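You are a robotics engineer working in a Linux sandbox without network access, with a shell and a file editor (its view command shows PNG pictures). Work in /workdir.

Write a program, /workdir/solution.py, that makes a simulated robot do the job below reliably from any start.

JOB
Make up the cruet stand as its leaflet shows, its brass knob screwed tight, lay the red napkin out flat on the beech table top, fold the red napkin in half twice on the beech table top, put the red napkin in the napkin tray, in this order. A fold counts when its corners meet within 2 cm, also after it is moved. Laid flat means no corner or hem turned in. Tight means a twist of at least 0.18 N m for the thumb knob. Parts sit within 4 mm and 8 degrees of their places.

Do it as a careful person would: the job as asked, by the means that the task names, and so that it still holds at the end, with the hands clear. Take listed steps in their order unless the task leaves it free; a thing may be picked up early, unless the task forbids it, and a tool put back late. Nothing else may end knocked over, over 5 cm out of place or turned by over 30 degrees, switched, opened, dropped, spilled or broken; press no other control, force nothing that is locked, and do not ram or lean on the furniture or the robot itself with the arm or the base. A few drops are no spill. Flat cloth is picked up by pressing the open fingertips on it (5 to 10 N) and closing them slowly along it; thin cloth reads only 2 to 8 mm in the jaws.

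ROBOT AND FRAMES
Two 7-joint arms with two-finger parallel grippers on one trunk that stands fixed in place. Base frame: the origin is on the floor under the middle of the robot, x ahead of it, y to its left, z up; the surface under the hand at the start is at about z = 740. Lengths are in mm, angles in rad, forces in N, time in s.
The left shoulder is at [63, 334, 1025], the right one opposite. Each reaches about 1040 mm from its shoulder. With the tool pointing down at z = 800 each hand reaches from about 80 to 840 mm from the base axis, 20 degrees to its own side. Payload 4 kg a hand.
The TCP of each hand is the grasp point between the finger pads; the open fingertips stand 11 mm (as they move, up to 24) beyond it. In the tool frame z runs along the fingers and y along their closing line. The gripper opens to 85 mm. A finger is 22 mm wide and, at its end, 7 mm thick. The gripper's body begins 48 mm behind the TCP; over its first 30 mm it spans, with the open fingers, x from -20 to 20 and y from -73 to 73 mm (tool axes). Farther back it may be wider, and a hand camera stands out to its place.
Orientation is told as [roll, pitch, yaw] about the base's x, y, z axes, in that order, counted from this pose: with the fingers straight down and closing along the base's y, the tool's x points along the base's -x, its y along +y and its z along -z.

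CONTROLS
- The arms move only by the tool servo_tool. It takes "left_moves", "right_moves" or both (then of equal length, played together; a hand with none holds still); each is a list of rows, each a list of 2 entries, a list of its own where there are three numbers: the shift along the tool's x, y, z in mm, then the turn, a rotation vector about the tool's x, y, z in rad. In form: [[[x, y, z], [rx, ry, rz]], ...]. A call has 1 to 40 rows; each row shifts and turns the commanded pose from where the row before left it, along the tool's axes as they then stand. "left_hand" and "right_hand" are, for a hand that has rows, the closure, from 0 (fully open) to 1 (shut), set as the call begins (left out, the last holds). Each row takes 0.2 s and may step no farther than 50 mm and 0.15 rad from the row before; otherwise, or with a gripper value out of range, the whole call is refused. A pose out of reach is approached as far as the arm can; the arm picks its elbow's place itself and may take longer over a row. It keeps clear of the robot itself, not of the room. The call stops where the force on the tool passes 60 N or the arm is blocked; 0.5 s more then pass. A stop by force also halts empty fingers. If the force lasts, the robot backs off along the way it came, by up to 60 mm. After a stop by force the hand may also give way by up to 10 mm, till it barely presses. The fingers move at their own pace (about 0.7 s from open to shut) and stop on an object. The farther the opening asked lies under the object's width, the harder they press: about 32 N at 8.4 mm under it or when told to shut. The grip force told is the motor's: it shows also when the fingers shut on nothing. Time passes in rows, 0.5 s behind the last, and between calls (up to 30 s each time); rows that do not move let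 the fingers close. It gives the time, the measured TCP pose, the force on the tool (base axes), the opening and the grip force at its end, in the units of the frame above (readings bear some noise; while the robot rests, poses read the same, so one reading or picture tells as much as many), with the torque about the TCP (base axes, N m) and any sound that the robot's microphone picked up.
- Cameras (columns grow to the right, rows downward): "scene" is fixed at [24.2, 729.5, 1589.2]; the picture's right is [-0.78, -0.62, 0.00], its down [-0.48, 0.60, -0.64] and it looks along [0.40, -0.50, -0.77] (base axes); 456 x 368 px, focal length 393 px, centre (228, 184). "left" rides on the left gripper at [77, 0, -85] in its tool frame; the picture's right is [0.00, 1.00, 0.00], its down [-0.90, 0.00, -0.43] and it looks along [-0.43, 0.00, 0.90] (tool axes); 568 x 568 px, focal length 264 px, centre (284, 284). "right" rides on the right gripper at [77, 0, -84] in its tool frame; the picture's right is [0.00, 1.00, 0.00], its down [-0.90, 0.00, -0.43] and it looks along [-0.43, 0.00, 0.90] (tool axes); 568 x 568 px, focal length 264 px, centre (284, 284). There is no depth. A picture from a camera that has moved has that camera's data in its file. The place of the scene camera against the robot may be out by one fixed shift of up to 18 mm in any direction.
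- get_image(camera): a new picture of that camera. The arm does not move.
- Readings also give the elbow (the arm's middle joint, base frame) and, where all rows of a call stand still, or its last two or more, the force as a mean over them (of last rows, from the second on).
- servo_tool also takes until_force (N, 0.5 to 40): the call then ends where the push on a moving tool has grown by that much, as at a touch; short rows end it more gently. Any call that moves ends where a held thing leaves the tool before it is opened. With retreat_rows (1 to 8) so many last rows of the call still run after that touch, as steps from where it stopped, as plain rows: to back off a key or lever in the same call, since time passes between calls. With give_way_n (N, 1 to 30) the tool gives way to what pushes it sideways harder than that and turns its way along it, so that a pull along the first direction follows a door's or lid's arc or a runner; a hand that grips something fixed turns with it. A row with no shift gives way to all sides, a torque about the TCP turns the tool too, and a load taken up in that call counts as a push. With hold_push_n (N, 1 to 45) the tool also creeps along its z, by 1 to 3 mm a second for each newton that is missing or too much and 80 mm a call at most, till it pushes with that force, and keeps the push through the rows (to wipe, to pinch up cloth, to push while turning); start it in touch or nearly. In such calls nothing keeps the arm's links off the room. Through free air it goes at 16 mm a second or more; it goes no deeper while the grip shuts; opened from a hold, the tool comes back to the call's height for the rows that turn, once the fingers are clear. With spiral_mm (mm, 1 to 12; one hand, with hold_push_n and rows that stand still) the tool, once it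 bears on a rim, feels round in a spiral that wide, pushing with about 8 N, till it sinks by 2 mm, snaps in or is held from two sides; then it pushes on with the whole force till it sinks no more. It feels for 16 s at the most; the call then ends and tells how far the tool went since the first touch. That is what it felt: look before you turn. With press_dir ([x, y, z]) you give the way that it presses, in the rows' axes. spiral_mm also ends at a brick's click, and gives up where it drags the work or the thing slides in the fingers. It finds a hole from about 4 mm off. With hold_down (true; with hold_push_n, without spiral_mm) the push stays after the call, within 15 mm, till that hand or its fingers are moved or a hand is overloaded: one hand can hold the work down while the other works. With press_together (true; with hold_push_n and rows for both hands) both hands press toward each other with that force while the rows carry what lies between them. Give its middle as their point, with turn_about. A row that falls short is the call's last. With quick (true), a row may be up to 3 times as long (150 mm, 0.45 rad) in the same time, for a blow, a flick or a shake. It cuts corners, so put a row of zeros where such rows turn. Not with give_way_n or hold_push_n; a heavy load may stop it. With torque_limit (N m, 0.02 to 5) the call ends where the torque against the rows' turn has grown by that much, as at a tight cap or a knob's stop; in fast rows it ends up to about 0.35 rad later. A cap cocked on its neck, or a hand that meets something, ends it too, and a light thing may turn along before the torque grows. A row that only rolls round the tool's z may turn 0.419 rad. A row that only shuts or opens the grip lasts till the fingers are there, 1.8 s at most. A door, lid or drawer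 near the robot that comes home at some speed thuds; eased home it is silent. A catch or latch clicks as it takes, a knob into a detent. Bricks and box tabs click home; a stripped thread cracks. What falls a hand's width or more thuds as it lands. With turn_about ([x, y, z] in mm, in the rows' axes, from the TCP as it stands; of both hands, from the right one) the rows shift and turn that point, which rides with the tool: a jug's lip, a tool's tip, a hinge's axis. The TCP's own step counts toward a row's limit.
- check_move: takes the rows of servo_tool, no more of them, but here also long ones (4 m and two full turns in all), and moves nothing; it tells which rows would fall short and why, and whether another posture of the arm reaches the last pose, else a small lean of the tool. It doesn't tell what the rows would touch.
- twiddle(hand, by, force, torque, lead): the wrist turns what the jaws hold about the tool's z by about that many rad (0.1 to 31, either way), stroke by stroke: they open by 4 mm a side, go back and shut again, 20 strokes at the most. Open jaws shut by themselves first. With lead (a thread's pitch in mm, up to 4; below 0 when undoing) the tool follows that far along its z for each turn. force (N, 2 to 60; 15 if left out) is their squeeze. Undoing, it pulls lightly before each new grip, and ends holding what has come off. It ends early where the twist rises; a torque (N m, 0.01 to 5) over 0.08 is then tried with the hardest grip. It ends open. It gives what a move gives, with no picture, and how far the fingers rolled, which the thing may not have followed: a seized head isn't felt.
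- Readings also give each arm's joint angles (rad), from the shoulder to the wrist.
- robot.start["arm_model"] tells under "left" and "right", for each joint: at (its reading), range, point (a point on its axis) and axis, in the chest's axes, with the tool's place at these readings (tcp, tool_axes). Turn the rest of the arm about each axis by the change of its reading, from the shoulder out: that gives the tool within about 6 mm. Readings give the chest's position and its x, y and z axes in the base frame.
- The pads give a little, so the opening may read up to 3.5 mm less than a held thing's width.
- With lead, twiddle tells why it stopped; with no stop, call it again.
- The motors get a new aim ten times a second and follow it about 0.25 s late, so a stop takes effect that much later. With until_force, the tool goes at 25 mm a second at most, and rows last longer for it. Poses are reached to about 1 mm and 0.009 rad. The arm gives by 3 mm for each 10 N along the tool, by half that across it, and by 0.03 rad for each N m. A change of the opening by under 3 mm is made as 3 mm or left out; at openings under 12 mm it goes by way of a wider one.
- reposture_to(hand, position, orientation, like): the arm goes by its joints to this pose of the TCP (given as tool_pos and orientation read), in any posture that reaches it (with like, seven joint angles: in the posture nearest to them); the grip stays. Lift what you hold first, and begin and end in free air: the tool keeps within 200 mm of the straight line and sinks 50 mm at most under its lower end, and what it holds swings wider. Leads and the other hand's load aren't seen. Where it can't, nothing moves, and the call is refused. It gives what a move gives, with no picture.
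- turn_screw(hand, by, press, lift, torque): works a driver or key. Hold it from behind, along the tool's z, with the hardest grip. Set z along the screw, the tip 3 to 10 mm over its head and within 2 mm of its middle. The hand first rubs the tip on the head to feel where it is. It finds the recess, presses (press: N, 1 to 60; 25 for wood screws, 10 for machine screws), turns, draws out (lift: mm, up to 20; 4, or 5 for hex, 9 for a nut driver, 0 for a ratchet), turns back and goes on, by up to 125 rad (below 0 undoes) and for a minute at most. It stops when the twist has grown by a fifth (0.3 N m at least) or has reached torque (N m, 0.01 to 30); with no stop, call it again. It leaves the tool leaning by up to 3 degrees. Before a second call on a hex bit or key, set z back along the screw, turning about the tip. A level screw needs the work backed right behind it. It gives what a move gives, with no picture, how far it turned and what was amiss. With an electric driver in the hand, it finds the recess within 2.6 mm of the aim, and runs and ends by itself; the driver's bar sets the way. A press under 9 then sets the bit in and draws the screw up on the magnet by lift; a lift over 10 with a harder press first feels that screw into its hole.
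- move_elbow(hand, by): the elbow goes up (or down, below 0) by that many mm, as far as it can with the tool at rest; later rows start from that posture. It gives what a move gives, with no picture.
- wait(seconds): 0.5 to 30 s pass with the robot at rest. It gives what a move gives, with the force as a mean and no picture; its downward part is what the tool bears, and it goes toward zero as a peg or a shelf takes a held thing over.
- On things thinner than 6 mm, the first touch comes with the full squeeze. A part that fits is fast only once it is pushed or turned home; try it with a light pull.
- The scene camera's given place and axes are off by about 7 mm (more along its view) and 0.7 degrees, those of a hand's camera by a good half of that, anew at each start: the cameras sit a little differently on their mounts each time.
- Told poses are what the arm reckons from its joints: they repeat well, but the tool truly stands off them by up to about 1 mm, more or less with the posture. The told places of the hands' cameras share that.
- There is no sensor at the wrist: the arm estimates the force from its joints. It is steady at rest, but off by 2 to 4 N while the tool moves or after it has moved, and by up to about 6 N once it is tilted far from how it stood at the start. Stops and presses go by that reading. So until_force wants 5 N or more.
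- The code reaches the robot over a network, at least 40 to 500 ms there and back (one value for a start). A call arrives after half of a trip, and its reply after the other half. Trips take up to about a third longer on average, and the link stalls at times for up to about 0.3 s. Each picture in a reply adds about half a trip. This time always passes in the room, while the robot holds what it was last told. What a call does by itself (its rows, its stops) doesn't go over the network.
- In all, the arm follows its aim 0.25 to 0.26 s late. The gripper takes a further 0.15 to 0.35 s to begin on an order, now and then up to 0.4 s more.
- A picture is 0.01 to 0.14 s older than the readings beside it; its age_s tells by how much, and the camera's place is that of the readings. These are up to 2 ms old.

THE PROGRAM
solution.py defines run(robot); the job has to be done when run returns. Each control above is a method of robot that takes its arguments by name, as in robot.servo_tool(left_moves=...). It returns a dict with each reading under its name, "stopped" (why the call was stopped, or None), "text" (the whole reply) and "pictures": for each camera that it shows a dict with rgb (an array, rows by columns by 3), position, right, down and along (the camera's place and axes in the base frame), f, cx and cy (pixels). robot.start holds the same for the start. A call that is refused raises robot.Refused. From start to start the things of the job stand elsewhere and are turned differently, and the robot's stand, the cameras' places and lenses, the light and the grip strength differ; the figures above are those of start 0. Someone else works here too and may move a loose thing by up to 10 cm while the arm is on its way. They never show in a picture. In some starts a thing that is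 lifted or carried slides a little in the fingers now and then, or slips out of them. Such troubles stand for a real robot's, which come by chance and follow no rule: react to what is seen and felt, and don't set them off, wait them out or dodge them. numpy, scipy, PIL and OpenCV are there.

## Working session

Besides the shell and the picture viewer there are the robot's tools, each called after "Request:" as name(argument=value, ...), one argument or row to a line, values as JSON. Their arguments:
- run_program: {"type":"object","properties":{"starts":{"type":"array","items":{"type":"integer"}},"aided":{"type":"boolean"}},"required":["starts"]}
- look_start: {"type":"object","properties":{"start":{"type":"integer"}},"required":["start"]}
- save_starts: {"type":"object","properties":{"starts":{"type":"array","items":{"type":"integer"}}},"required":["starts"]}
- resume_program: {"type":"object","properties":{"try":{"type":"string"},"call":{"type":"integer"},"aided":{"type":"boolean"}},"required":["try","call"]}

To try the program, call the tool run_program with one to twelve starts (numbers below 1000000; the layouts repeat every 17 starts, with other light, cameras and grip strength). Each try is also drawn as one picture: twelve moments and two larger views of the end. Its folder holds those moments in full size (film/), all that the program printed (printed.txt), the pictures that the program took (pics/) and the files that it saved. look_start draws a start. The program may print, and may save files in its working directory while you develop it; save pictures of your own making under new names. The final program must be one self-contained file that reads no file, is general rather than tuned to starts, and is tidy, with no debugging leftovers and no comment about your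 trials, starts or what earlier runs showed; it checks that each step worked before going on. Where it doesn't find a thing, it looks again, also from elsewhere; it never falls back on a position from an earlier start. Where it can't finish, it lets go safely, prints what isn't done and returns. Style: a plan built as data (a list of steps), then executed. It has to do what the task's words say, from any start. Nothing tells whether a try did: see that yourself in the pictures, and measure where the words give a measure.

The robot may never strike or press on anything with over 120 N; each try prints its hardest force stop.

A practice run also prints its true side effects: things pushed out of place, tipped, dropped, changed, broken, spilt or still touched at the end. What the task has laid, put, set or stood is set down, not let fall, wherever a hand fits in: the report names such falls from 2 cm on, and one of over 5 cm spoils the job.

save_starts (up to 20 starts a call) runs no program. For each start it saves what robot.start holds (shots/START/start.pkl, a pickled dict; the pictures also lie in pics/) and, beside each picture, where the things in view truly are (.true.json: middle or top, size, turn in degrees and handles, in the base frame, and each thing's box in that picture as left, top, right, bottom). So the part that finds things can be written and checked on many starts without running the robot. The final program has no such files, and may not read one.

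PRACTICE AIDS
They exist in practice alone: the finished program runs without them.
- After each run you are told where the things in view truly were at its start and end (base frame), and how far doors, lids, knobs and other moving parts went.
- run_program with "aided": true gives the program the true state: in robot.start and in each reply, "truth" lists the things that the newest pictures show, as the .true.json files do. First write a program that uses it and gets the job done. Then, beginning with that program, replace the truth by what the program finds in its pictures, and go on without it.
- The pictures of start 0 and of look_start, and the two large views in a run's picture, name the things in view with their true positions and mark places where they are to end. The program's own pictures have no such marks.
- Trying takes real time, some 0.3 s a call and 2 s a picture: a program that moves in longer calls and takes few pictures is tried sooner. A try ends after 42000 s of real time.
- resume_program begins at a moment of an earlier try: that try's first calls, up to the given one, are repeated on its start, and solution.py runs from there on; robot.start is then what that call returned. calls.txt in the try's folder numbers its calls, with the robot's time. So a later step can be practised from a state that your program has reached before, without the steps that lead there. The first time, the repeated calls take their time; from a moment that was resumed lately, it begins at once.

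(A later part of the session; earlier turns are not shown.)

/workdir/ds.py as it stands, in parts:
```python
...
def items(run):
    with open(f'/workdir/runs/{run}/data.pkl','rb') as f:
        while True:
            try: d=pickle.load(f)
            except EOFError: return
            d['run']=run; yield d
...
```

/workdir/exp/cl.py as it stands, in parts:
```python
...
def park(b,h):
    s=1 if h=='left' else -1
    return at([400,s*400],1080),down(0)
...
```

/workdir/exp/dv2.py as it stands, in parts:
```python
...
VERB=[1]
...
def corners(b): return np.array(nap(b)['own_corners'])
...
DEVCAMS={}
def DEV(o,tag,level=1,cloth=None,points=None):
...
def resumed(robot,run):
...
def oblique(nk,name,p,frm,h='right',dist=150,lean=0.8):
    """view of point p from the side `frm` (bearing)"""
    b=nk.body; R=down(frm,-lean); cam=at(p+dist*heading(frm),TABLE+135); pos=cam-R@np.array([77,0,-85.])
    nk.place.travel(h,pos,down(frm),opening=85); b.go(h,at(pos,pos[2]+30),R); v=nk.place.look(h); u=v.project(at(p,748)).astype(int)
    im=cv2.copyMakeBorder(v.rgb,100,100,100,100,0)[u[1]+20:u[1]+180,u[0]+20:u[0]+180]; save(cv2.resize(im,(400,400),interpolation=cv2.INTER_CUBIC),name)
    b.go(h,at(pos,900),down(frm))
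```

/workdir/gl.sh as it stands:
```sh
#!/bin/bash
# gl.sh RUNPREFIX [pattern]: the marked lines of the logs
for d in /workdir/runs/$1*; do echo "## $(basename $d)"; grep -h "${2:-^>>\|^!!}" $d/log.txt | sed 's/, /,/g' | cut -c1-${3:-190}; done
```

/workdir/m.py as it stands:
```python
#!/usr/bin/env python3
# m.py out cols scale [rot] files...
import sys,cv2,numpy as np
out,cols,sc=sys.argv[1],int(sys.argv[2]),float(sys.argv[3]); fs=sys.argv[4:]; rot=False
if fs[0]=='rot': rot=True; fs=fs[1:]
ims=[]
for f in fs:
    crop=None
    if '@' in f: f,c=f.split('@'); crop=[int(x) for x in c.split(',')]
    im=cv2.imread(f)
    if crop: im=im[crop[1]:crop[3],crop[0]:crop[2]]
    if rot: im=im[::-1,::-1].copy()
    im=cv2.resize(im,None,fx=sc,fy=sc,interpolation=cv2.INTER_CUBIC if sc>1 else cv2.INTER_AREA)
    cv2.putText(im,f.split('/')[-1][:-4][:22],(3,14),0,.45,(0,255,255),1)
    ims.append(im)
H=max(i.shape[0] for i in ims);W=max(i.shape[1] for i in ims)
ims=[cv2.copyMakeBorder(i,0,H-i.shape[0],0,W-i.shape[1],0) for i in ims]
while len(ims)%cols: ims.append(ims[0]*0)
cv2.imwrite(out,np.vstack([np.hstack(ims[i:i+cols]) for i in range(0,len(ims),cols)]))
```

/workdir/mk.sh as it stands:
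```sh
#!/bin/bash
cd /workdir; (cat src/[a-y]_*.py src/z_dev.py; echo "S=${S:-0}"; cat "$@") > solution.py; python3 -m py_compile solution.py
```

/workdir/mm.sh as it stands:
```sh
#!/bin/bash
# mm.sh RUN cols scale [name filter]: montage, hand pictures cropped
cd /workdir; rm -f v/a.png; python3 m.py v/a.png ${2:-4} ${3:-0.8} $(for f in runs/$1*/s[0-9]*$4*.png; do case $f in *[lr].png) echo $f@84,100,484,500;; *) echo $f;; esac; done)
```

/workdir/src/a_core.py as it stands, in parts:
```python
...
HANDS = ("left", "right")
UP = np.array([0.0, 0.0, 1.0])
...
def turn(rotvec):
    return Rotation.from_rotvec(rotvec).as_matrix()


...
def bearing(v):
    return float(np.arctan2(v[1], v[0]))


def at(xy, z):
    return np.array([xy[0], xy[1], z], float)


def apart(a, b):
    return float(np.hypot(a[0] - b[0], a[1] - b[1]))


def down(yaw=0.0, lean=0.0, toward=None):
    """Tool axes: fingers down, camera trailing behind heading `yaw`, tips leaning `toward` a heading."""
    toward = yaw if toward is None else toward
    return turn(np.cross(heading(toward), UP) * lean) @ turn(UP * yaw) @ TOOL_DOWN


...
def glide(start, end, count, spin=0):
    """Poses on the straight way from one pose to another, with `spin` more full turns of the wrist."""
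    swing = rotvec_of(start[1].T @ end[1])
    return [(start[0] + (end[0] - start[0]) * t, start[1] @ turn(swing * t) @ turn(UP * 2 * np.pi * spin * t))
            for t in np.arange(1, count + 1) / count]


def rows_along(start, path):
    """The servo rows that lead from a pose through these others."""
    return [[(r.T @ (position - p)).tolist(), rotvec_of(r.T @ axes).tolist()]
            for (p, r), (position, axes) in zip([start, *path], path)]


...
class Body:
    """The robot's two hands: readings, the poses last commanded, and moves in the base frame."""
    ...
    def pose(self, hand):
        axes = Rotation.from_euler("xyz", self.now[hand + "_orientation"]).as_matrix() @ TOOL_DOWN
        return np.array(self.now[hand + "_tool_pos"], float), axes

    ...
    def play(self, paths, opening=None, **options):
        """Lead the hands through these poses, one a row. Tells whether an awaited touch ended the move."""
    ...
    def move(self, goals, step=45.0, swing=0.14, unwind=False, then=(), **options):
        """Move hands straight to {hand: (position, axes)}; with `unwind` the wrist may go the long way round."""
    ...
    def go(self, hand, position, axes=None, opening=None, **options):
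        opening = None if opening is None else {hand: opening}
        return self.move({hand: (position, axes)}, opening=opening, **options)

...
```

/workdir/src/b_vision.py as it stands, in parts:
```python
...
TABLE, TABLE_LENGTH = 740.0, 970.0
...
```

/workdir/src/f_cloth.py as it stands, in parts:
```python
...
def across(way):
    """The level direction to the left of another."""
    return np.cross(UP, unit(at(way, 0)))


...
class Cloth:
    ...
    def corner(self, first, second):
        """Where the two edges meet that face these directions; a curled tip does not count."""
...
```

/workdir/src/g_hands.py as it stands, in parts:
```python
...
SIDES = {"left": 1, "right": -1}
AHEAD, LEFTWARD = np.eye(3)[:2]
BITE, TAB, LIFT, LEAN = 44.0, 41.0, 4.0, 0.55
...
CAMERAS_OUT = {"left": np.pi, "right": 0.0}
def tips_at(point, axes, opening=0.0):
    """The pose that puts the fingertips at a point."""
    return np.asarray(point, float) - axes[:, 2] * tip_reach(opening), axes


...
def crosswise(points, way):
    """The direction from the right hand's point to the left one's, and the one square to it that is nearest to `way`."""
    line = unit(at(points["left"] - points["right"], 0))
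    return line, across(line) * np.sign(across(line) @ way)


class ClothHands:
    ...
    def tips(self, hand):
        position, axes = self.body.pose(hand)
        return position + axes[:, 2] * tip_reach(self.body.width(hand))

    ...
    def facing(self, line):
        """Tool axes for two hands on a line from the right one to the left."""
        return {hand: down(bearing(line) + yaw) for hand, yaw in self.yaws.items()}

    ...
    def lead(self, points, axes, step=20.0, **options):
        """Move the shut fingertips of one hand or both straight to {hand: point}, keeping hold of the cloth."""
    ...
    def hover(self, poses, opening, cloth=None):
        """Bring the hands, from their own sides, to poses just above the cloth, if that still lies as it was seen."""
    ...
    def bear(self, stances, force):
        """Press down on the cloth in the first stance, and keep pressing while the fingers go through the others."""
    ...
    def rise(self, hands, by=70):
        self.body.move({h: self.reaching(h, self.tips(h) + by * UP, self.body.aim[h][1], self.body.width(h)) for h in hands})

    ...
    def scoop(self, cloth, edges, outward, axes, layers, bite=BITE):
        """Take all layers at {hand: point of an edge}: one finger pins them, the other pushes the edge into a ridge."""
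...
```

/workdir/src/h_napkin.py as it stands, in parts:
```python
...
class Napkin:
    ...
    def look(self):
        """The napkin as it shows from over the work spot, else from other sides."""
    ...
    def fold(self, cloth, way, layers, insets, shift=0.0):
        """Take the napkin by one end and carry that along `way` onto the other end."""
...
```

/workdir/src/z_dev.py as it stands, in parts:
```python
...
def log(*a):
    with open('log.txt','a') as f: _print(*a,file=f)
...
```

```bash
cd /workdir; ./gl.sh 099; ./mm.sh 099 3 0.9
```

```text
## 099_start4
>>   same 0.82 0.01
>>   taut223  #18 [[404,197,1058],[412,-52,1060],[429,-105,811],[436,193,793]] tips [([416,190,1073],2.0),([417,-41,1074],2.0)]
>>   p0_330   #20 [[368,196,1055],[376,-50,1055],[367,-99,809],[376,196,793]] tips [([380,189,1070],2.0),([381,-39,1069],2.0)]
>>   p20_283  #22 [[388,193,1008],[396,-49,1011],[420,-99,761],[412,195,745]] tips [([400,186,1023],2.0),([401,-37,1024],2.0)]
>>   p100_220 #24 [[468,193,945],[475,-48,947],[462,-105,742],[427,198,752]] tips [([480,187,960],2.0),([480,-37,960],2.0)]
>>   p170_155 #26 [[538,194,881],[546,-49,883],[462,-106,743],[428,198,752]] tips [([550,187,896],2.0),([551,-36,896],2.0)]
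>>   p120_120 #28 [[487,193,845],[495,-48,847],[462,-106,743],[430,198,752]] tips [([500,187,860],2.0),([500,-37,861],2.0)]
>>   p75_78   #30 [[443,192,803],[450,-47,805],[462,-106,743],[429,198,752]] tips [([455,187,818],2.0),([455,-37,819],2.0)]
>>   over     #32 [[443,192,803],[450,-47,805],[462,-106,743],[429,198,752]] tips [([455,187,818],2.0),([455,-37,819],2.0)]
>> goals {'left': [420.7,204.5,741.0],'right': [464.4,-102.4,741.0]}
>>   laid     #38 03 [422,178,741] [8,19,11] 21 [461,-106,742] [3,39,2] tips [([435,169,752],2.0),([468,-51,753],2.0)]
>>   unpinched #43 03 [421,222,740] [1,-9,1] 21 [456,-105,741] [10,9,4] tips [([436,194,742],51.6),([467,-78,743],52.8)]
>> strip call 50 t 958.0 open 0.51 area 0.485 30 [420,212,742] [-6,6,2] 21 [456,-105,743] [-2,16,1]
```

View /workdir/v/a.png

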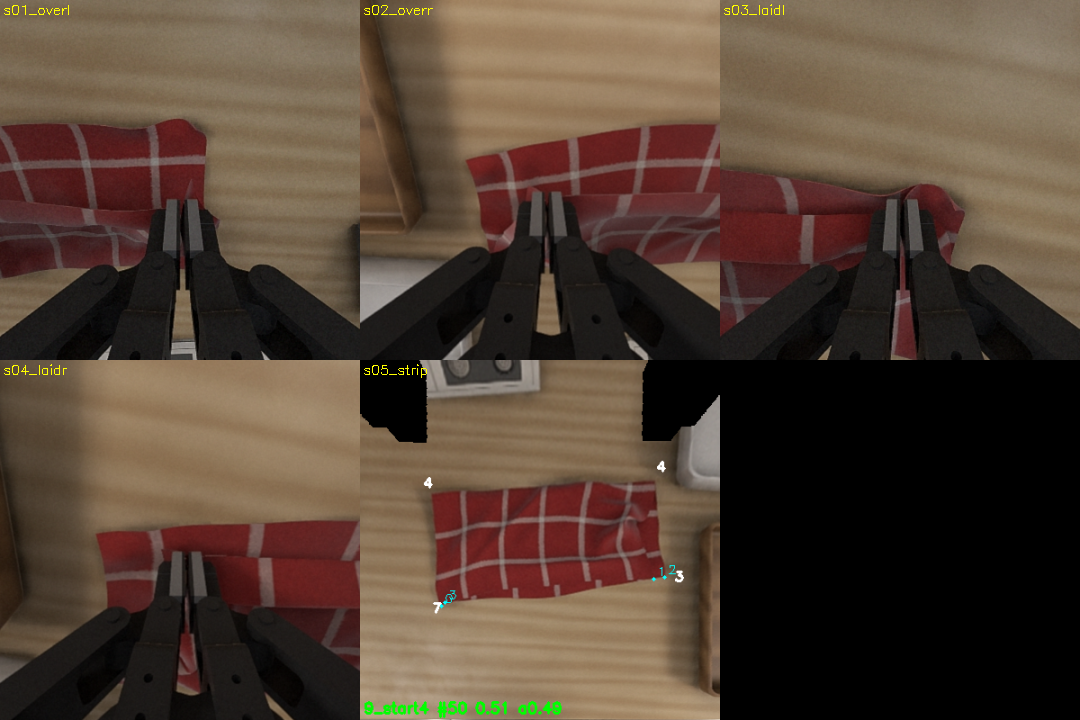

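```bash
cd /workdir && cat > exp/j6.py <<'E'
DEVCAMS.update(down='lr',scooped='lr')
VERB[0]=3
def run(robot):
    nk,b=resumed(robot,'099')
    nk.fold(nk.look(), LEFTWARD, 2, dict(left=21, right=21))
    cl=nk.look(); DEV(nk,'packet',1,cl); C=corners(b)
    oblique(nk,'ob',C[1],np.pi/2,h='left',dist=140)
E
S=4 ./mk.sh exp/dv2.py exp/j6.py
```

```text
(no output)
```

Request:
resume_program(
  try="099_start4",
  call=479,
  aided=true,
)

```text
start 4: the program crashed; ended at 968 s after 6 calls; force stops 0; side effects: none; picture: runs/100_start4/film.png
truly, at the start (base frame, mm): cruet stand middle [565.0, 253.0, 803.0], turned -69.0 degrees; handle post middle [419.0, 491.0, 796.0], turned -93.0 degrees; salt shaker middle [400.0, 207.0, 778.0], turned 45.0 degrees; pepper shaker middle [279.0, 488.0, 778.0], turned 118.0 degrees; sesame oil cruet middle [468.0, 397.0, 784.0], turned -160.0 degrees; rice vinegar cruet middle [373.0, 306.0, 784.0], turned 91.0 degrees; thumb knob middle [346.0, 537.0, 756.0], turned 165.0 degrees; red napkin middle [661.0, -243.0, 770.0], its own corners [[610.0, -124.0, 759.0], [573.0, -307.0, 756.0], [730.0, -357.0, 757.0], [742.0, -178.0, 757.0]], 32% lying open; beech table top top [598.0, 50.0, 740.0], turned -90.0 degrees; napkin tray top [408.0, -270.0, 745.0], turned -90.0 degrees; linen basket middle [659.0, -244.0, 758.0], turned -95.0 degrees; peg board middle [389.0, 492.0, 755.0], turned -93.0 degrees; napkin tray middle [408.0, -270.0, 754.0], turned -90.0 degrees; leaflet middle [800.0, 292.0, 873.0], turned -86.0 degrees
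truly, at the end (base frame, mm): cruet stand middle [563.0, 441.0, 803.0], turned -69.0 degrees; handle post middle [562.0, 441.0, 810.0], turned -75.0 degrees; salt shaker middle [512.0, 462.0, 790.0], turned 30.0 degrees; pepper shaker middle [540.0, 390.0, 790.0], turned -159.0 degrees; sesame oil cruet middle [584.0, 491.0, 796.0], turned 87.0 degrees; rice vinegar cruet middle [614.0, 418.0, 796.0], turned -120.0 degrees; thumb knob middle [563.0, 441.0, 865.0], turned 165.0 degrees; red napkin middle [506.0, 65.0, 743.0], its own corners [[414.0, 218.0, 744.0], [454.0, -89.0, 744.0], [456.0, -105.0, 743.0], [420.0, 212.0, 742.0]], 51% lying open; beech table top top [598.0, 50.0, 740.0], turned -90.0 degrees; napkin tray top [408.0, -270.0, 745.0], turned -90.0 degrees; linen basket middle [657.0, -244.0, 758.0], turned -94.0 degrees; napkin tray middle [408.0, -270.0, 754.0], turned -90.0 degrees; leaflet middle [800.0, 292.0, 873.0], turned -86.0 degrees
Traceback (most recent call last):
  File "solution.py", line 2193, in run
    nk.fold(nk.look(), LEFTWARD, 2, dict(left=21, right=21))
    ~~~~~~~^^^^^^^^^^^^^^^^^^^^^^^^^^^^^^^^^^^^^^^^^^^^^^^^^
  File "solution.py", line 1949, in fold
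    hands.scoop(cloth, edges, outward, hands.facing(first_line), layers)
    ~~~~~~~~~~~^^^^^^^^^^^^^^^^^^^^^^^^^^^^^^^^^^^^^^^^^^^^^^^^^^^^^^^^^
  File "solution.py", line 1740, in scoop
    self.hover(*stances[0], cloth)
    ~~~~~~~~~~^^^^^^^^^^^^^^^^^^^^
  File "solution.py", line 1677, in hover
    body.move({h: self.reaching(h, at(p, TABLE + 70), r) for h, (p, r) in poses.items()}, opening=dict.fromkeys(poses, opening))
    ~~~~~~~~~^^^^^^^^^^^^^^^^^^^^^^^^^^^^^^^^^^^^^^^^^^^^^^^^^^^^^^^^^^^^^^^^^^^^^^^^^^^^^^^^^^^^^^^^^^^^^^^^^^^^^^^^^^^^^^^^^^^
  File "solution.py", line 236, in move
    return self.play({h: glide(self.aim[h], g, count, spins[h]) for h, g in goals.items()}, **options)
           ~~~~~~~~~^^^^^^^^^^^^^^^^^^^^^^^^^^^^^^^^^^^^^^^^^^^^^^^^^^^^^^^^^^^^^^^^^^^^^^^^^^^^^^^^^^
  File "solution.py", line 200, in play
    raise Failed(stopped)
<run_path>.Failed: stopped in row 2 (left hand): the arm was blocked (arm near the other arm); the commanded pose is now the measured one
```

```bash
cd /workdir; ./gl.sh 100; ./mm.sh 100 3 0.9
```

```text
## 100_start4[ WARN:0@0.008] global loadsave.cpp:275 findDecoder imread_('runs/100*/s[0-9]**.png'): can't open/read file: check file path/integrity
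Traceback (most recent call last):
  File "/workdir/m.py", line 13, in <module>
    im=cv2.resize(im,None,fx=sc,fy=sc,interpolation=cv2.INTER_CUBIC if sc>1 else cv2.INTER_AREA)
cv2.error: OpenCV(4.12.0) /io/opencv/modules/imgproc/src/resize.cpp:4208: error: (-215:Assertion failed) !ssize.empty() in function 'resize'
```

View /workdir/v/a.png

```text
The path /workdir/v/a.png does not exist. Please provide a valid path.
```

```bash
cd /workdir && cut -c1-260 runs/100_start4/log.txt | tail; cp runs/099_start4/s05_strip.png /tmp/a.png; python3 m.py v/a.png 1 2 /tmp/a.png
```

```text
#1 958.9 servo L1 [400.5, 420.0, 1080.0] [0.0, 0.0, 0.0] q[1.7, -0.1, 1.4, -2.7] F[2, 2, 0] w51.6 g0.1  [1s] 
#2 959.6 servo R1 [480.1, 74.9, 1040.1] [0.0, 0.0, -0.0] q[0.9, 0.4, 1.6, 2.2] F[-1, 0, 0] w85.3 g0.1  [1s] 
#3   pic right [[414.0, 218.0, 744.0], [454.0, -89.0, 744.0], [456.0, -105.0, 743.0], [420.0, 212.0, 742.0]] 0.51
#4 961.7 servo R5 [426.7, -88.8, 904.0] [0.03, 0.0, 0.11] q[1.7, 0.3, 1.0, 2.4] F[0, -1, 0] w49.3 g0.0  [2s] 
#5 966.6 servo L22 [622.2, -67.3, 902.1] [-0.03, -0.0, -3.02] q[0.4, -0.1, 1.6, -0.7] F[2, 2, 1] w48.7 g0.1  [4s] 
#6 967.8 servo L2 [589.0, -70.2, 853.9] [-0.03, -0.01, -3.02] q[0.7, -0.1, 1.4, -0.7] F[0, 1, -1] w48.7 g0.0 R2 [459.6, -85.9, 858.7] [0.03, 0.0, 0.11] q[1.7, 0.4, 0.9, 2.4] F[0, -1, 0] w49.3 g0.0 stopped in row 2 (left hand): the arm was blocked (arm near the
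```

View /workdir/v/a.png

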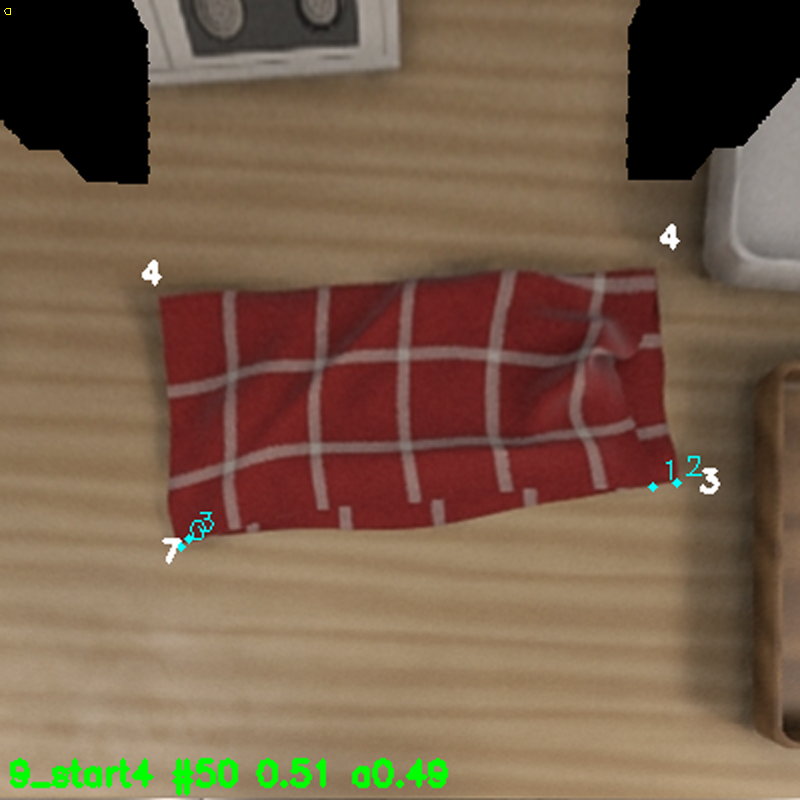

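```bash
cd /workdir && cat > exp/j7.py <<'E'
DEVCAMS.update(down='ls',scooped='l',mid='s',opened='ls',swept='l')
VERB[0]=3
def iron(self,cloth,depth,opening=44):
    hands,body=self.hands,self.body
    corners={h:cloth.corner(-AHEAD,s*LEFTWARD) for h,s in SIDES.items()}
    line,inward=crosswise(corners,AHEAD); middle=sum(corners.values())/2+depth*inward
    hands.yaws=CAMERAS_OUT; axes=hands.facing(line)
    poses={h:tips_at(at(middle+s*70*line,TABLE+11),axes[h],opening) for h,s in SIDES.items()}
    hands.hover(poses,opening); hands.bear([(poses,opening)],5)
    body.play({h:glide(body.aim[h],(body.aim[h][0]+s*85*line,body.aim[h][1]),12) for h,s in SIDES.items()},hold_push_n=5)
    body.aim.update({h:body.pose(h) for h in HANDS}); DEV(self,'ironed'); hands.rise(HANDS)
def fold2(self,cloth,inset=45,lean=0.7):
    hands,body,h=self.hands,self.body,'left'
    goal=cloth.corner(LEFTWARD,-AHEAD); corner=cloth.corner(-LEFTWARD,-AHEAD)
    line0,outward=crosswise({'left':cloth.corner(-LEFTWARD,AHEAD),'right':corner},-LEFTWARD)
    line1,ahead=crosswise({'left':cloth.corner(LEFTWARD,AHEAD),'right':goal},LEFTWARD)
    edge=cloth.edge(corner+inset*line0-25*outward,outward)
    self.place.park('right')
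    hands.scoop(cloth,{h:edge},outward,{h:down(bearing(line0)+np.pi)},2); DEV(self,'scooped')
    start=hands.tips(h); end=goal+inset*line1-TAB*ahead; top=TABLE+4
    ax=lambda share,l:{h:turn(across(ahead)*l)@down(bearing(line0+share*(line1-line0))+np.pi)}
    for share,height,l in ((0.08,28,0),(0.5,0.43*apart(start,end),0.5),(0.8,66,0.9),(0.94,36,1),(1,16,1)):
        hands.lead({h:at(start+share*(end-start),top+height)},ax(share,l*lean)); DEV(self,{0.5:'mid',1:'down'}.get(share,f'c{share}'))
    hands.holding=(); held=hands.tips(h); axes=ax(1,lean)[h]; upper=axes[:,1]*np.sign(axes[2,1])
    for op in (16,32,50):
        body.go(h,*tips_at(held+upper*op/2,axes,op),opening=op); DEV(self,'opened' if op==50 else f'o{op}')
    for by,up in ((15,0),(30,0),(45,2),(70,30)):
        body.go(h,*tips_at(held+upper*25+by*ahead+up*UP,axes,50),step=5); DEV(self,'swept' if by==70 else f's{by}')
    body.go(h,*tips_at(held+upper*25+70*ahead+100*UP,ax(1,0)[h],50))
def run(robot):
    nk,b=resumed(robot,'099')
    iron(nk,nk.look(),85)
    cl=nk.look(); DEV(nk,'strip',1,cl)
    fold2(nk,cl)
    cl=nk.look(); DEV(nk,'packet',1,cl); C=corners(b)
E
S=4 ./mk.sh exp/dv2.py exp/j7.py
```

```text
(no output)
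```

Request:
resume_program(
  try="099_start4",
  call=479,
  aided=true,
)

```text
start 4: the program crashed; ended at 979 s after 12 calls; force stops 0; side effects: tt napkin is still touched; picture: runs/101_start4/film.png
truly, at the start (base frame, mm): cruet stand middle [565.0, 253.0, 803.0], turned -69.0 degrees; handle post middle [419.0, 491.0, 796.0], turned -93.0 degrees; salt shaker middle [400.0, 207.0, 778.0], turned 45.0 degrees; pepper shaker middle [279.0, 488.0, 778.0], turned 118.0 degrees; sesame oil cruet middle [468.0, 397.0, 784.0], turned -160.0 degrees; rice vinegar cruet middle [373.0, 306.0, 784.0], turned 91.0 degrees; thumb knob middle [346.0, 537.0, 756.0], turned 165.0 degrees; red napkin middle [661.0, -243.0, 770.0], its own corners [[610.0, -124.0, 759.0], [573.0, -307.0, 756.0], [730.0, -357.0, 757.0], [742.0, -178.0, 757.0]], 32% lying open; beech table top top [598.0, 50.0, 740.0], turned -90.0 degrees; napkin tray top [408.0, -270.0, 745.0], turned -90.0 degrees; linen basket middle [659.0, -244.0, 758.0], turned -95.0 degrees; peg board middle [389.0, 492.0, 755.0], turned -93.0 degrees; napkin tray middle [408.0, -270.0, 754.0], turned -90.0 degrees; leaflet middle [800.0, 292.0, 873.0], turned -86.0 degrees
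truly, at the end (base frame, mm): cruet stand middle [563.0, 441.0, 803.0], turned -69.0 degrees; handle post middle [562.0, 441.0, 810.0], turned -75.0 degrees; salt shaker middle [512.0, 462.0, 790.0], turned 30.0 degrees; pepper shaker middle [540.0, 390.0, 790.0], turned -159.0 degrees; sesame oil cruet middle [584.0, 491.0, 796.0], turned 87.0 degrees; rice vinegar cruet middle [614.0, 418.0, 796.0], turned -120.0 degrees; thumb knob middle [563.0, 441.0, 865.0], turned 165.0 degrees; red napkin middle [506.0, 72.0, 743.0], its own corners [[452.0, 232.0, 741.0], [437.0, -55.0, 742.0], [450.0, -84.0, 744.0], [434.0, 221.0, 748.0]], 48% lying open; beech table top top [598.0, 50.0, 740.0], turned -90.0 degrees; napkin tray top [408.0, -270.0, 745.0], turned -90.0 degrees; linen basket middle [657.0, -244.0, 758.0], turned -94.0 degrees; napkin tray middle [408.0, -270.0, 754.0], turned -90.0 degrees; leaflet middle [800.0, 292.0, 873.0], turned -86.0 degrees; peg board middle [389.0, 492.0, 755.0], turned -92.0 degrees
Traceback (most recent call last):
  File "solution.py", line 2220, in run
    iron(nk,nk.look(),85)
    ~~~~^^^^^^^^^^^^^^^^^
  File "solution.py", line 2198, in iron
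    body.play({h:glide(body.aim[h],(body.aim[h][0]+s*85*line,body.aim[h][1]),12) for h,s in SIDES.items()},hold_push_n=5)
    ~~~~~~~~~^^^^^^^^^^^^^^^^^^^^^^^^^^^^^^^^^^^^^^^^^^^^^^^^^^^^^^^^^^^^^^^^^^^^^^^^^^^^^^^^^^^^^^^^^^^^^^^^^^^^^^^^^^^^
  File "solution.py", line 200, in play
    raise Failed(stopped)
<run_path>.Failed: stopped in row 12 (right hand): the arm was blocked; the commanded pose is now the measured one
```

```bash
cd /workdir; ./gl.sh 101; ./mm.sh 101 4 0.8
```

```text
## 101_start4
>>   w44      #11 30 [420,212,742] [-6,6,2] 21 [456,-105,743] [-2,16,1] tips [([515,140,742],43.5),([531,1,742],44.1)][ WARN:0@0.011] global loadsave.cpp:275 findDecoder imread_('runs/101*/s[0-9]**.png'): can't open/read file: check file path/integrity
Traceback (most recent call last):
  File "/workdir/m.py", line 13, in <module>
    im=cv2.resize(im,None,fx=sc,fy=sc,interpolation=cv2.INTER_CUBIC if sc>1 else cv2.INTER_AREA)
cv2.error: OpenCV(4.12.0) /io/opencv/modules/imgproc/src/resize.cpp:4208: error: (-215:Assertion failed) !ssize.empty() in function 'resize'
```

View /workdir/v/a.png

```text
The path /workdir/v/a.png does not exist. Please provide a valid path.
```

```bash
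cd /workdir; cut -c1-330 runs/101_start4/log.txt | tail -7; ls runs | tail -3; python3 m.py v/a.png 2 0.8 $(ls runs/101_start4/film/* | tail -2)
```

```text
#7 971.9 servo L3 [515.0, 139.7, 771.6] [-0.0, 0.0, -1.45] q[1.7, -0.4, 0.7, -1.7] F[1, 2, 1] w43.5 g0.3 R3 [530.8, 0.8, 772.3] [0.0, -0.0, 1.69] q[1.4, -0.4, 0.9, -1.8] F[-2, -1, 1] w43.5 g0.0  [2s] 
#8 972.7 servo L1 [514.8, 139.8, 772.4] [0.0, 0.0, -1.45] q[1.7, -0.4, 0.7, -1.7] F[1, 1, 1] w43.5 g0.0  [2s] 
#9 973.4 servo R1 [530.6, 0.6, 772.9] [0.0, -0.0, 1.69] q[1.4, -0.4, 0.9, -1.8] F[-2, -1, 0] w44.1 g0.0  [2s] 
#10 975.4 servo L7 [514.7, 139.7, 763.7] [0.0, 0.0, -1.45] q[1.7, -0.4, 0.7, -1.7] F[1, 1, 1] w43.5 g0.0 R7 [531.0, 1.1, 763.8] [0.0, -0.0, 1.69] q[1.4, -0.4, 0.9, -1.7] F[1, -3, 5] w44.1 g0.5  [6s] 
#11   pic scene [[414.0, 218.0, 744.0], [454.0, -89.0, 744.0], [456.0, -105.0, 743.0], [420.0, 212.0, 742.0]] 0.51
>>   w44      #11 30 [420, 212, 742] [-6, 6, 2] 21 [456, -105, 743] [-2, 16, 1] tips [([515, 140, 742], 43.5), ([531, 1, 742], 44.1)]
#12 978.9 servo L12 [509.2, 195.6, 763.9] [0.02, -0.05, -1.46] q[1.8, -0.5, 0.6, -1.5] F[1, 2, 2] w44.1 g0.7 R12 [529.2, -42.4, 764.5] [0.0, -0.09, 1.75] q[1.5, -0.5, 0.8, -1.5] F[0, -1, 1] w44.1 g0.2 stopped in row 12 (right hand): the arm was blocked; the commanded pose is  [13s] {'stops so far': '1'}
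099_start4
100_start4
101_start4
```

View /workdir/v/a.png

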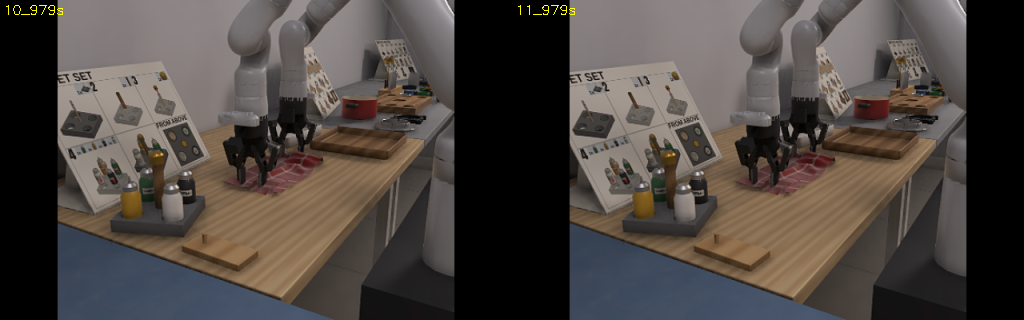

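```bash
cd /workdir && python3 - <<'E'
s=open('/workdir/exp/j7.py').read()
s=s.replace("    iron(nk,nk.look(),85)\n    cl=nk.look(); DEV(nk,'strip',1,cl)\n","    cl=nk.look()\n")
open('/workdir/exp/j7.py','w').write(s)
E
S=4 ./mk.sh exp/dv2.py exp/j7.py
```

```text
(no output)
```

Request:
resume_program(
  try="099_start4",
  call=479,
  aided=true,
)

```text
start 4: the program ran to its end; ended at 1026 s after 58 calls; force stops 0; side effects: none; picture: runs/102_start4/film.png
truly, at the start (base frame, mm): cruet stand middle [565.0, 253.0, 803.0], turned -69.0 degrees; handle post middle [419.0, 491.0, 796.0], turned -93.0 degrees; salt shaker middle [400.0, 207.0, 778.0], turned 45.0 degrees; pepper shaker middle [279.0, 488.0, 778.0], turned 118.0 degrees; sesame oil cruet middle [468.0, 397.0, 784.0], turned -160.0 degrees; rice vinegar cruet middle [373.0, 306.0, 784.0], turned 91.0 degrees; thumb knob middle [346.0, 537.0, 756.0], turned 165.0 degrees; red napkin middle [661.0, -243.0, 770.0], its own corners [[610.0, -124.0, 759.0], [573.0, -307.0, 756.0], [730.0, -357.0, 757.0], [742.0, -178.0, 757.0]], 32% lying open; beech table top top [598.0, 50.0, 740.0], turned -90.0 degrees; napkin tray top [408.0, -270.0, 745.0], turned -90.0 degrees; linen basket middle [659.0, -244.0, 758.0], turned -95.0 degrees; peg board middle [389.0, 492.0, 755.0], turned -93.0 degrees; napkin tray middle [408.0, -270.0, 754.0], turned -90.0 degrees; leaflet middle [800.0, 292.0, 873.0], turned -86.0 degrees
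truly, at the end (base frame, mm): cruet stand middle [563.0, 441.0, 803.0], turned -69.0 degrees; handle post middle [562.0, 441.0, 810.0], turned -75.0 degrees; salt shaker middle [512.0, 462.0, 790.0], turned 30.0 degrees; pepper shaker middle [540.0, 390.0, 790.0], turned -159.0 degrees; sesame oil cruet middle [584.0, 491.0, 796.0], turned 87.0 degrees; rice vinegar cruet middle [614.0, 418.0, 796.0], turned -120.0 degrees; thumb knob middle [563.0, 441.0, 865.0], turned 165.0 degrees; red napkin middle [495.0, 142.0, 747.0], its own corners [[416.0, 221.0, 746.0], [408.0, 198.0, 744.0], [416.0, 206.0, 749.0], [421.0, 214.0, 743.0]], 27% lying open; beech table top top [598.0, 50.0, 740.0], turned -90.0 degrees; napkin tray top [408.0, -270.0, 745.0], turned -90.0 degrees; peg board middle [389.0, 492.0, 755.0], turned -92.0 degrees; leaflet middle [800.0, 292.0, 873.0], turned -86.0 degrees
```

```bash
cd /workdir; ./gl.sh 102; ./mm.sh 102 4 0.7
```

```text
## 102_start4
>>   same 0.75 0.04
>>   w49      #12 30 [420,212,742] [-6,6,2] 21 [456,-105,743] [-2,16,1] tips [([502,-77,741],49.3),([399,-419,1069],85.3)]
>>   w40      #14 30 [420,212,742] [-6,6,2] 21 [456,-104,743] [-3,15,2] tips [([501,-73,741],40.3),([399,-419,1069],85.3)]
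>>   w31      #16 30 [420,212,742] [-6,6,2] 12 [455,-85,762] [15,-14,1] tips [([499,-69,741],31.3),([399,-419,1069],85.3)]
>>   w22      #18 30 [420,212,742] [-6,6,2] 21 [469,-100,752] [-19,14,1] tips [([499,-64,741],21.2),([399,-419,1069],85.3)]
>>   lifted   #21 30 [420,212,742] [-6,6,2] 21 [466,-98,751] [-17,14,2] tips [([498,-62,742],21.2),([399,-419,1069],85.3)]
>>   scooped  #26 30 [420,212,742] [-6,6,2] 21 [470,-84,747] [-19,8,10] tips [([498,-53,743],2.3),([399,-419,1069],85.3)]
>>   c0.08    #28 30 [420,212,742] [-6,6,2] 21 [462,-63,777] [-20,16,13] tips [([495,-35,773],2.3),([399,-419,1069],85.3)]
>>   mid      #30 30 [420,212,742] [-6,6,2] 21 [441,47,859] [-14,20,6] tips [([481,66,848],2.3),([399,-419,1069],85.3)]
>>   c0.8     #32 30 [420,212,742] [-6,6,2] 12 [416,146,823] [14,-23,2] tips [([471,137,810],2.3),([399,-419,1069],85.3)]
>>   c0.94    #34 30 [420,212,742] [-6,6,2] 12 [411,181,791] [15,-24,6] tips [([466,170,780],2.3),([399,-419,1069],85.3)]
>>   down     #37 order 3012 [421,214,742] [[-6,6,2],[-11,-17,27],[4,-42,35]] SPREAD 59 49 tips [([465,185,760],2.3),([399,-419,1069],85.3)]
>>   o16      #39 order 3012 [421,214,742] [[-6,6,2],[-11,-17,14],[-2,-45,33]] SPREAD 59 51 tips [([465,179,765],16.5),([399,-419,1069],85.3)]
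>>   o32      #41 order 3012 [421,214,742] [[-6,6,2],[-10,-17,14],[-2,-45,33]] SPREAD 59 51 tips [([465,173,770],32.5),([399,-419,1069],85.3)]
>>   opened   #44 order 3012 [421,214,742] [[-6,6,2],[-10,-18,14],[-1,-46,33]] SPREAD 60 52 tips [([465,166,776],50.5),([399,-419,1069],85.3)]
>>   s15      #46 order 3102 [421,214,742] [[-13,-16,2],[-5,7,3],[-5,-8,7]] SPREAD 24 24 tips [([464,181,776],50.5),([399,-419,1069],85.3)]
>>   s30      #48 order 3102 [421,214,743] [[-13,-16,1],[-5,7,3],[-5,-8,6]] SPREAD 24 24 tips [([464,196,776],50.5),([399,-419,1069],85.3)]
>>   s45      #50 order 3102 [421,214,743] [[-13,-16,1],[-5,7,3],[-5,-8,6]] SPREAD 24 24 tips [([463,211,778],50.5),([399,-419,1069],85.3)]
>>   swept    #52 order 3102 [421,214,743] [[-13,-16,1],[-5,7,3],[-5,-8,6]] SPREAD 24 24 tips [([462,235,806],50.5),([399,-419,1069],85.3)]
>> packet call 58 t 1026.2 open 0.27 area 0.246 order 3102 [421,214,743] [[-13,-16,1],[-5,7,3],[-5,-8,6]] SPREAD 24 24
```

View /workdir/v/a.png

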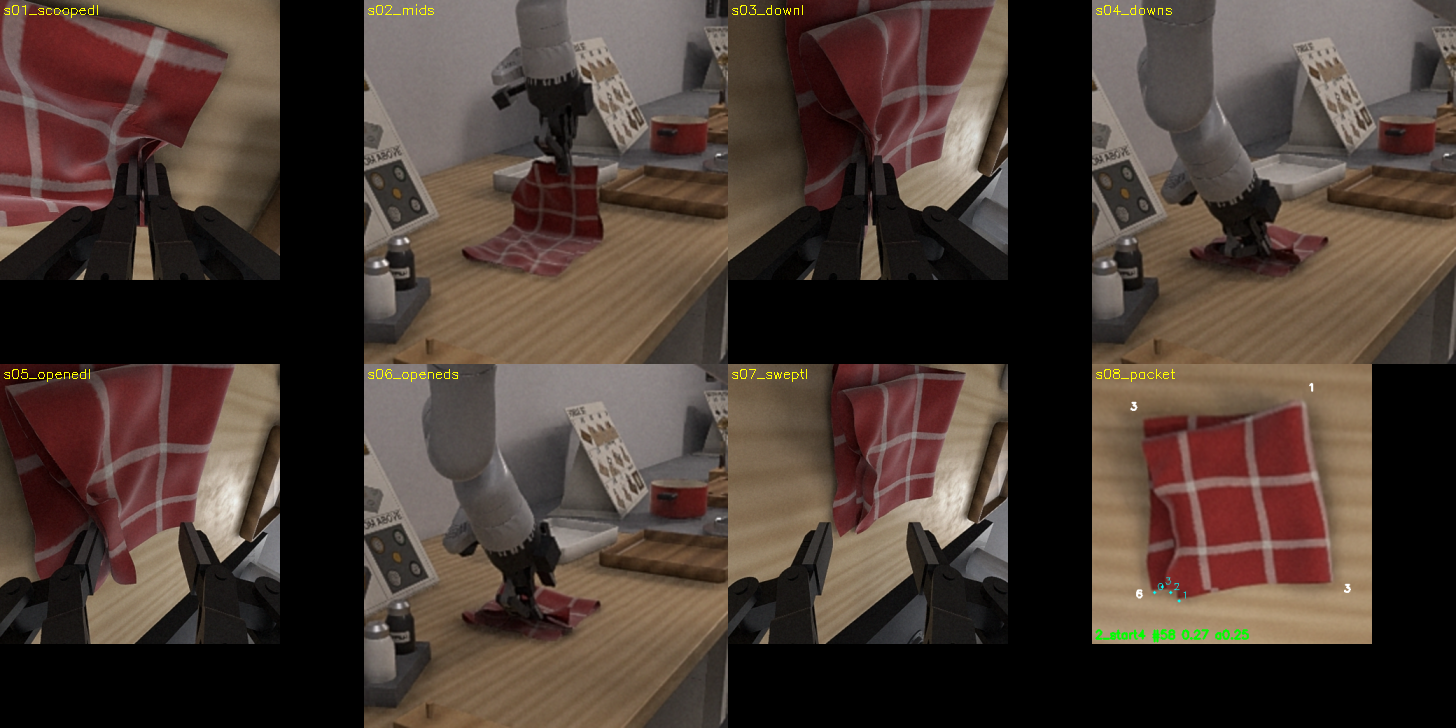

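```bash
cd /workdir && cat > exp/j8.py <<'E'
def run(robot):
    b=Body(robot)
    b.move({'left':(np.array([450,330,900.]),down(np.pi/2)),'right':(np.array([450,-330,900.]),down(-np.pi/2))},unwind=True)
    for h,s in SIDES.items():
        for yaw in (np.pi/2,-np.pi/2) if h=='left' else (-np.pi/2,):
            b.go(h,[450,330*s,900.],down(yaw),unwind=True)
            for y in (20,120,240):
                out=[]
                for x in (340,380,420,460,500):
                    best=0
                    for lean in (0.3,0.45,0.6,0.75):
                        way=[tips_at([650,s*y,800],down(yaw)),tips_at([x+80,s*y,850],down(yaw,lean/2,0)),tips_at([x,s*y,755],down(yaw,lean,0))]
                        r=robot.check_move(**{h+'_moves':rows_along(b.aim[h],way)})
                        if 'fall short' in r['text']:
                            if x==380: log('  ',r['text'][:200].replace('\n',' '))
                            break
                        best=lean
                    out.append(best)
                log('>>',h,round(yaw,1),y,out)
        b.go(h,[450,330*s,1000.],down(s*np.pi/2),unwind=True)
E
S=0 ./mk.sh exp/dv2.py exp/j8.py
```

```text
(no output)
```

Request:
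run_program(
  starts=[0],
  aided=true,
)

```text
start 0: the program ran to its end; ended at 64 s after 161 calls; force stops 0; side effects: none; picture: runs/103_start0/film.png
truly, at the start (base frame, mm): cruet stand middle [625.0, 358.0, 803.0], turned -108.0 degrees; handle post middle [487.0, 543.0, 796.0], turned -90.0 degrees; salt shaker middle [344.0, 370.0, 778.0], turned -42.0 degrees; pepper shaker middle [376.0, 288.0, 778.0], turned 62.0 degrees; sesame oil cruet middle [481.0, 378.0, 784.0], turned -110.0 degrees; rice vinegar cruet middle [376.0, 443.0, 784.0], turned -11.0 degrees; thumb knob middle [441.0, 585.0, 751.0], turned -153.0 degrees; red napkin middle [765.0, -213.0, 770.0], its own corners [[749.0, -84.0, 759.0], [663.0, -251.0, 756.0], [801.0, -341.0, 757.0], [862.0, -172.0, 757.0]], 32% lying open; beech table top top [648.0, 100.0, 740.0], turned -90.0 degrees; napkin tray top [458.0, -220.0, 745.0], turned -90.0 degrees; napkin tray middle [458.0, -220.0, 754.0], turned -90.0 degrees; peg board middle [457.0, 543.0, 755.0], turned -90.0 degrees; leaflet middle [848.0, 332.0, 873.0], turned -89.0 degrees
truly, at the end (base frame, mm): cruet stand middle [625.0, 358.0, 803.0], turned -108.0 degrees; handle post middle [487.0, 543.0, 796.0], turned -90.0 degrees; salt shaker middle [344.0, 370.0, 778.0], turned -42.0 degrees; pepper shaker middle [376.0, 288.0, 778.0], turned 62.0 degrees; sesame oil cruet middle [481.0, 378.0, 784.0], turned -110.0 degrees; rice vinegar cruet middle [376.0, 443.0, 784.0], turned -11.0 degrees; thumb knob middle [441.0, 585.0, 751.0], turned -153.0 degrees; red napkin middle [765.0, -213.0, 770.0], its own corners [[749.0, -84.0, 759.0], [663.0, -251.0, 756.0], [801.0, -341.0, 757.0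], [862.0, -172.0, 757.0]], 32% lying open; beech table top top [648.0, 100.0, 740.0], turned -90.0 degrees; napkin tray top [458.0, -220.0, 745.0], turned -90.0 degrees; napkin tray middle [458.0, -220.0, 754.0], turned -90.0 degrees; splash collar middle [423.0, -515.0, 753.0], turned -90.0 degrees; peg board middle [457.0, 543.0, 755.0], turned -90.0 degrees; enamel pot middle [598.0, -635.0, 781.0], turned -90.0 degrees; linen basket middle [764.0, -214.0, 758.0], turned -111.0 degrees; leaflet middle [848.0, 332.0, 873.0], turned -89.0 degrees
```

```bash
cd /workdir; grep -v '^#' runs/103*/log.txt | cut -c1-230
```

```text
>> left 1.6 20 [0.75, 0.75, 0.75, 0.75, 0.75]
>> left 1.6 120 [0.45, 0.75, 0.75, 0.75, 0.75]
   left hand would fall short: row 3 (row 3: joint 4 at its end (1 is at the shoulder); short by 38.0 mm and 0.07 rad; no clear posture reaches the last pose from here; it does with the tool turned by [-
>> left 1.6 240 [0, 0.3, 0.45, 0.45, 0.75]
   left hand would fall short: row 3 (row 3: the arm would meet the robot's body; short by 65.0 mm and 0.175 rad; another posture of the arm reaches the last pose)
>> left -1.6 20 [0.45, 0.6, 0.75, 0.75, 0.75]
   left hand would fall short: row 3 (row 3: joint 4 at its end (1 is at the shoulder); short by 20.0 mm and 0.052 rad; no clear posture reaches the last pose from here; it does with the tool turned by [
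>> left -1.6 120 [0.45, 0.6, 0.75, 0.75, 0.75]
   left hand would fall short: row 3 (row 3: joint 4 at its end (1 is at the shoulder); short by 31.0 mm and 0.052 rad; no clear posture reaches the last pose from here; it does with the tool turned by [
>> left -1.6 240 [0, 0.3, 0.3, 0.45, 0.6]
>> right -1.6 20 [0.75, 0.75, 0.75, 0.75, 0.75]
>> right -1.6 120 [0.6, 0.75, 0.75, 0.75, 0.75]
   right hand would fall short: row 3 (row 3: joint 4 at its end (1 is at the shoulder); short by 38.0 mm and 0.07 rad; no clear posture reaches the last pose from here; it does with the tool turned by [
>> right -1.6 240 [0, 0.3, 0.45, 0.45, 0.75]
```

```bash
cd /workdir && cat > exp/j9.py <<'E'
DEVCAMS.update(down='s',mid='s',opened='s')
VERB[0]=2
def fold1(self,cloth,h='right',lean=0.7,tab=22):
    hands,body=self.hands,self.body; way=-AHEAD
    goals={k:cloth.corner(way,s*LEFTWARD) for k,s in SIDES.items()}; corners={k:cloth.corner(-way,s*LEFTWARD) for k,s in SIDES.items()}
    line0,outward=crosswise(corners,-way); line1,ahead=crosswise(goals,way)
    edge=cloth.edge(sum(corners.values())/2-25*outward,outward)
    hands.scoop(cloth,{h:edge},outward,{h:down(bearing(line0)+np.pi)},1); DEV(self,'scooped')
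    start=hands.tips(h); end=sum(goals.values())/2-tab*ahead; top=TABLE+2
    ax=lambda share,l:{h:turn(across(ahead)*l)@down(bearing(line0+share*(line1-line0))+np.pi)}
    for share,height,l in ((0.08,28,0),(0.5,0.43*apart(start,end),0.5),(0.8,66,0.9),(0.94,36,1),(1,14,1)):
        hands.lead({h:at(start+share*(end-start),top+height)},ax(share,l*lean)); DEV(self,{0.5:'mid',1:'down'}.get(share,f'c{share}'))
    hands.holding=(); held=hands.tips(h); axes=ax(1,lean)[h]; upper=axes[:,1]*np.sign(axes[2,1])
    for op in (16,32,50):
        body.go(h,*tips_at(held+upper*op/2,axes,op),opening=op)
    DEV(self,'opened')
    for by,up in ((15,0),(30,0),(50,20)):
        body.go(h,*tips_at(held+upper*25+by*ahead+up*UP,axes,50),step=5); DEV(self,f's{by}')
    body.go(h,*tips_at(held+upper*25+50*ahead+100*UP,ax(1,0)[h],50))
def run(robot):
    nk,b=resumed(robot,'094')
    fold1(nk,nk.look())
    cl=nk.look(); DEV(nk,'strip',1,cl)
E
S=4 ./mk.sh exp/dv2.py exp/j9.py
```

```text
(no output)
```

Request:
resume_program(
  try="096_start4",
  call=429,
  aided=true,
)

```text
start 4: the program ran to its end; ended at 937 s after 45 calls; force stops 0; side effects: none; picture: runs/104_start4/film.png
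truly, at the start (base frame, mm): cruet stand middle [565.0, 253.0, 803.0], turned -69.0 degrees; handle post middle [419.0, 491.0, 796.0], turned -93.0 degrees; salt shaker middle [400.0, 207.0, 778.0], turned 45.0 degrees; pepper shaker middle [279.0, 488.0, 778.0], turned 118.0 degrees; sesame oil cruet middle [468.0, 397.0, 784.0], turned -160.0 degrees; rice vinegar cruet middle [373.0, 306.0, 784.0], turned 91.0 degrees; thumb knob middle [346.0, 537.0, 756.0], turned 165.0 degrees; red napkin middle [661.0, -243.0, 770.0], its own corners [[610.0, -124.0, 759.0], [573.0, -307.0, 756.0], [730.0, -357.0, 757.0], [742.0, -178.0, 757.0]], 32% lying open; beech table top top [598.0, 50.0, 740.0], turned -90.0 degrees; napkin tray top [408.0, -270.0, 745.0], turned -90.0 degrees; linen basket middle [659.0, -244.0, 758.0], turned -95.0 degrees; peg board middle [389.0, 492.0, 755.0], turned -93.0 degrees; napkin tray middle [408.0, -270.0, 754.0], turned -90.0 degrees; leaflet middle [800.0, 292.0, 873.0], turned -86.0 degrees
truly, at the end (base frame, mm): cruet stand middle [563.0, 441.0, 803.0], turned -69.0 degrees; handle post middle [562.0, 441.0, 810.0], turned -75.0 degrees; salt shaker middle [512.0, 462.0, 790.0], turned 30.0 degrees; pepper shaker middle [540.0, 390.0, 790.0], turned -159.0 degrees; sesame oil cruet middle [584.0, 491.0, 796.0], turned 87.0 degrees; rice vinegar cruet middle [614.0, 418.0, 796.0], turned -120.0 degrees; thumb knob middle [563.0, 441.0, 865.0], turned 165.0 degrees; red napkin middle [399.0, 68.0, 747.0], its own corners [[301.0, 229.0, 741.0], [322.0, -85.0, 741.0], [447.0, 28.0, 745.0], [423.0, 77.0, 749.0]], 46% lying open; beech table top top [598.0, 50.0, 740.0], turned -90.0 degrees; napkin tray top [408.0, -270.0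, 745.0], turned -90.0 degrees; peg board middle [389.0, 492.0, 755.0], turned -92.0 degrees; leaflet middle [800.0, 292.0, 873.0], turned -86.0 degrees
```

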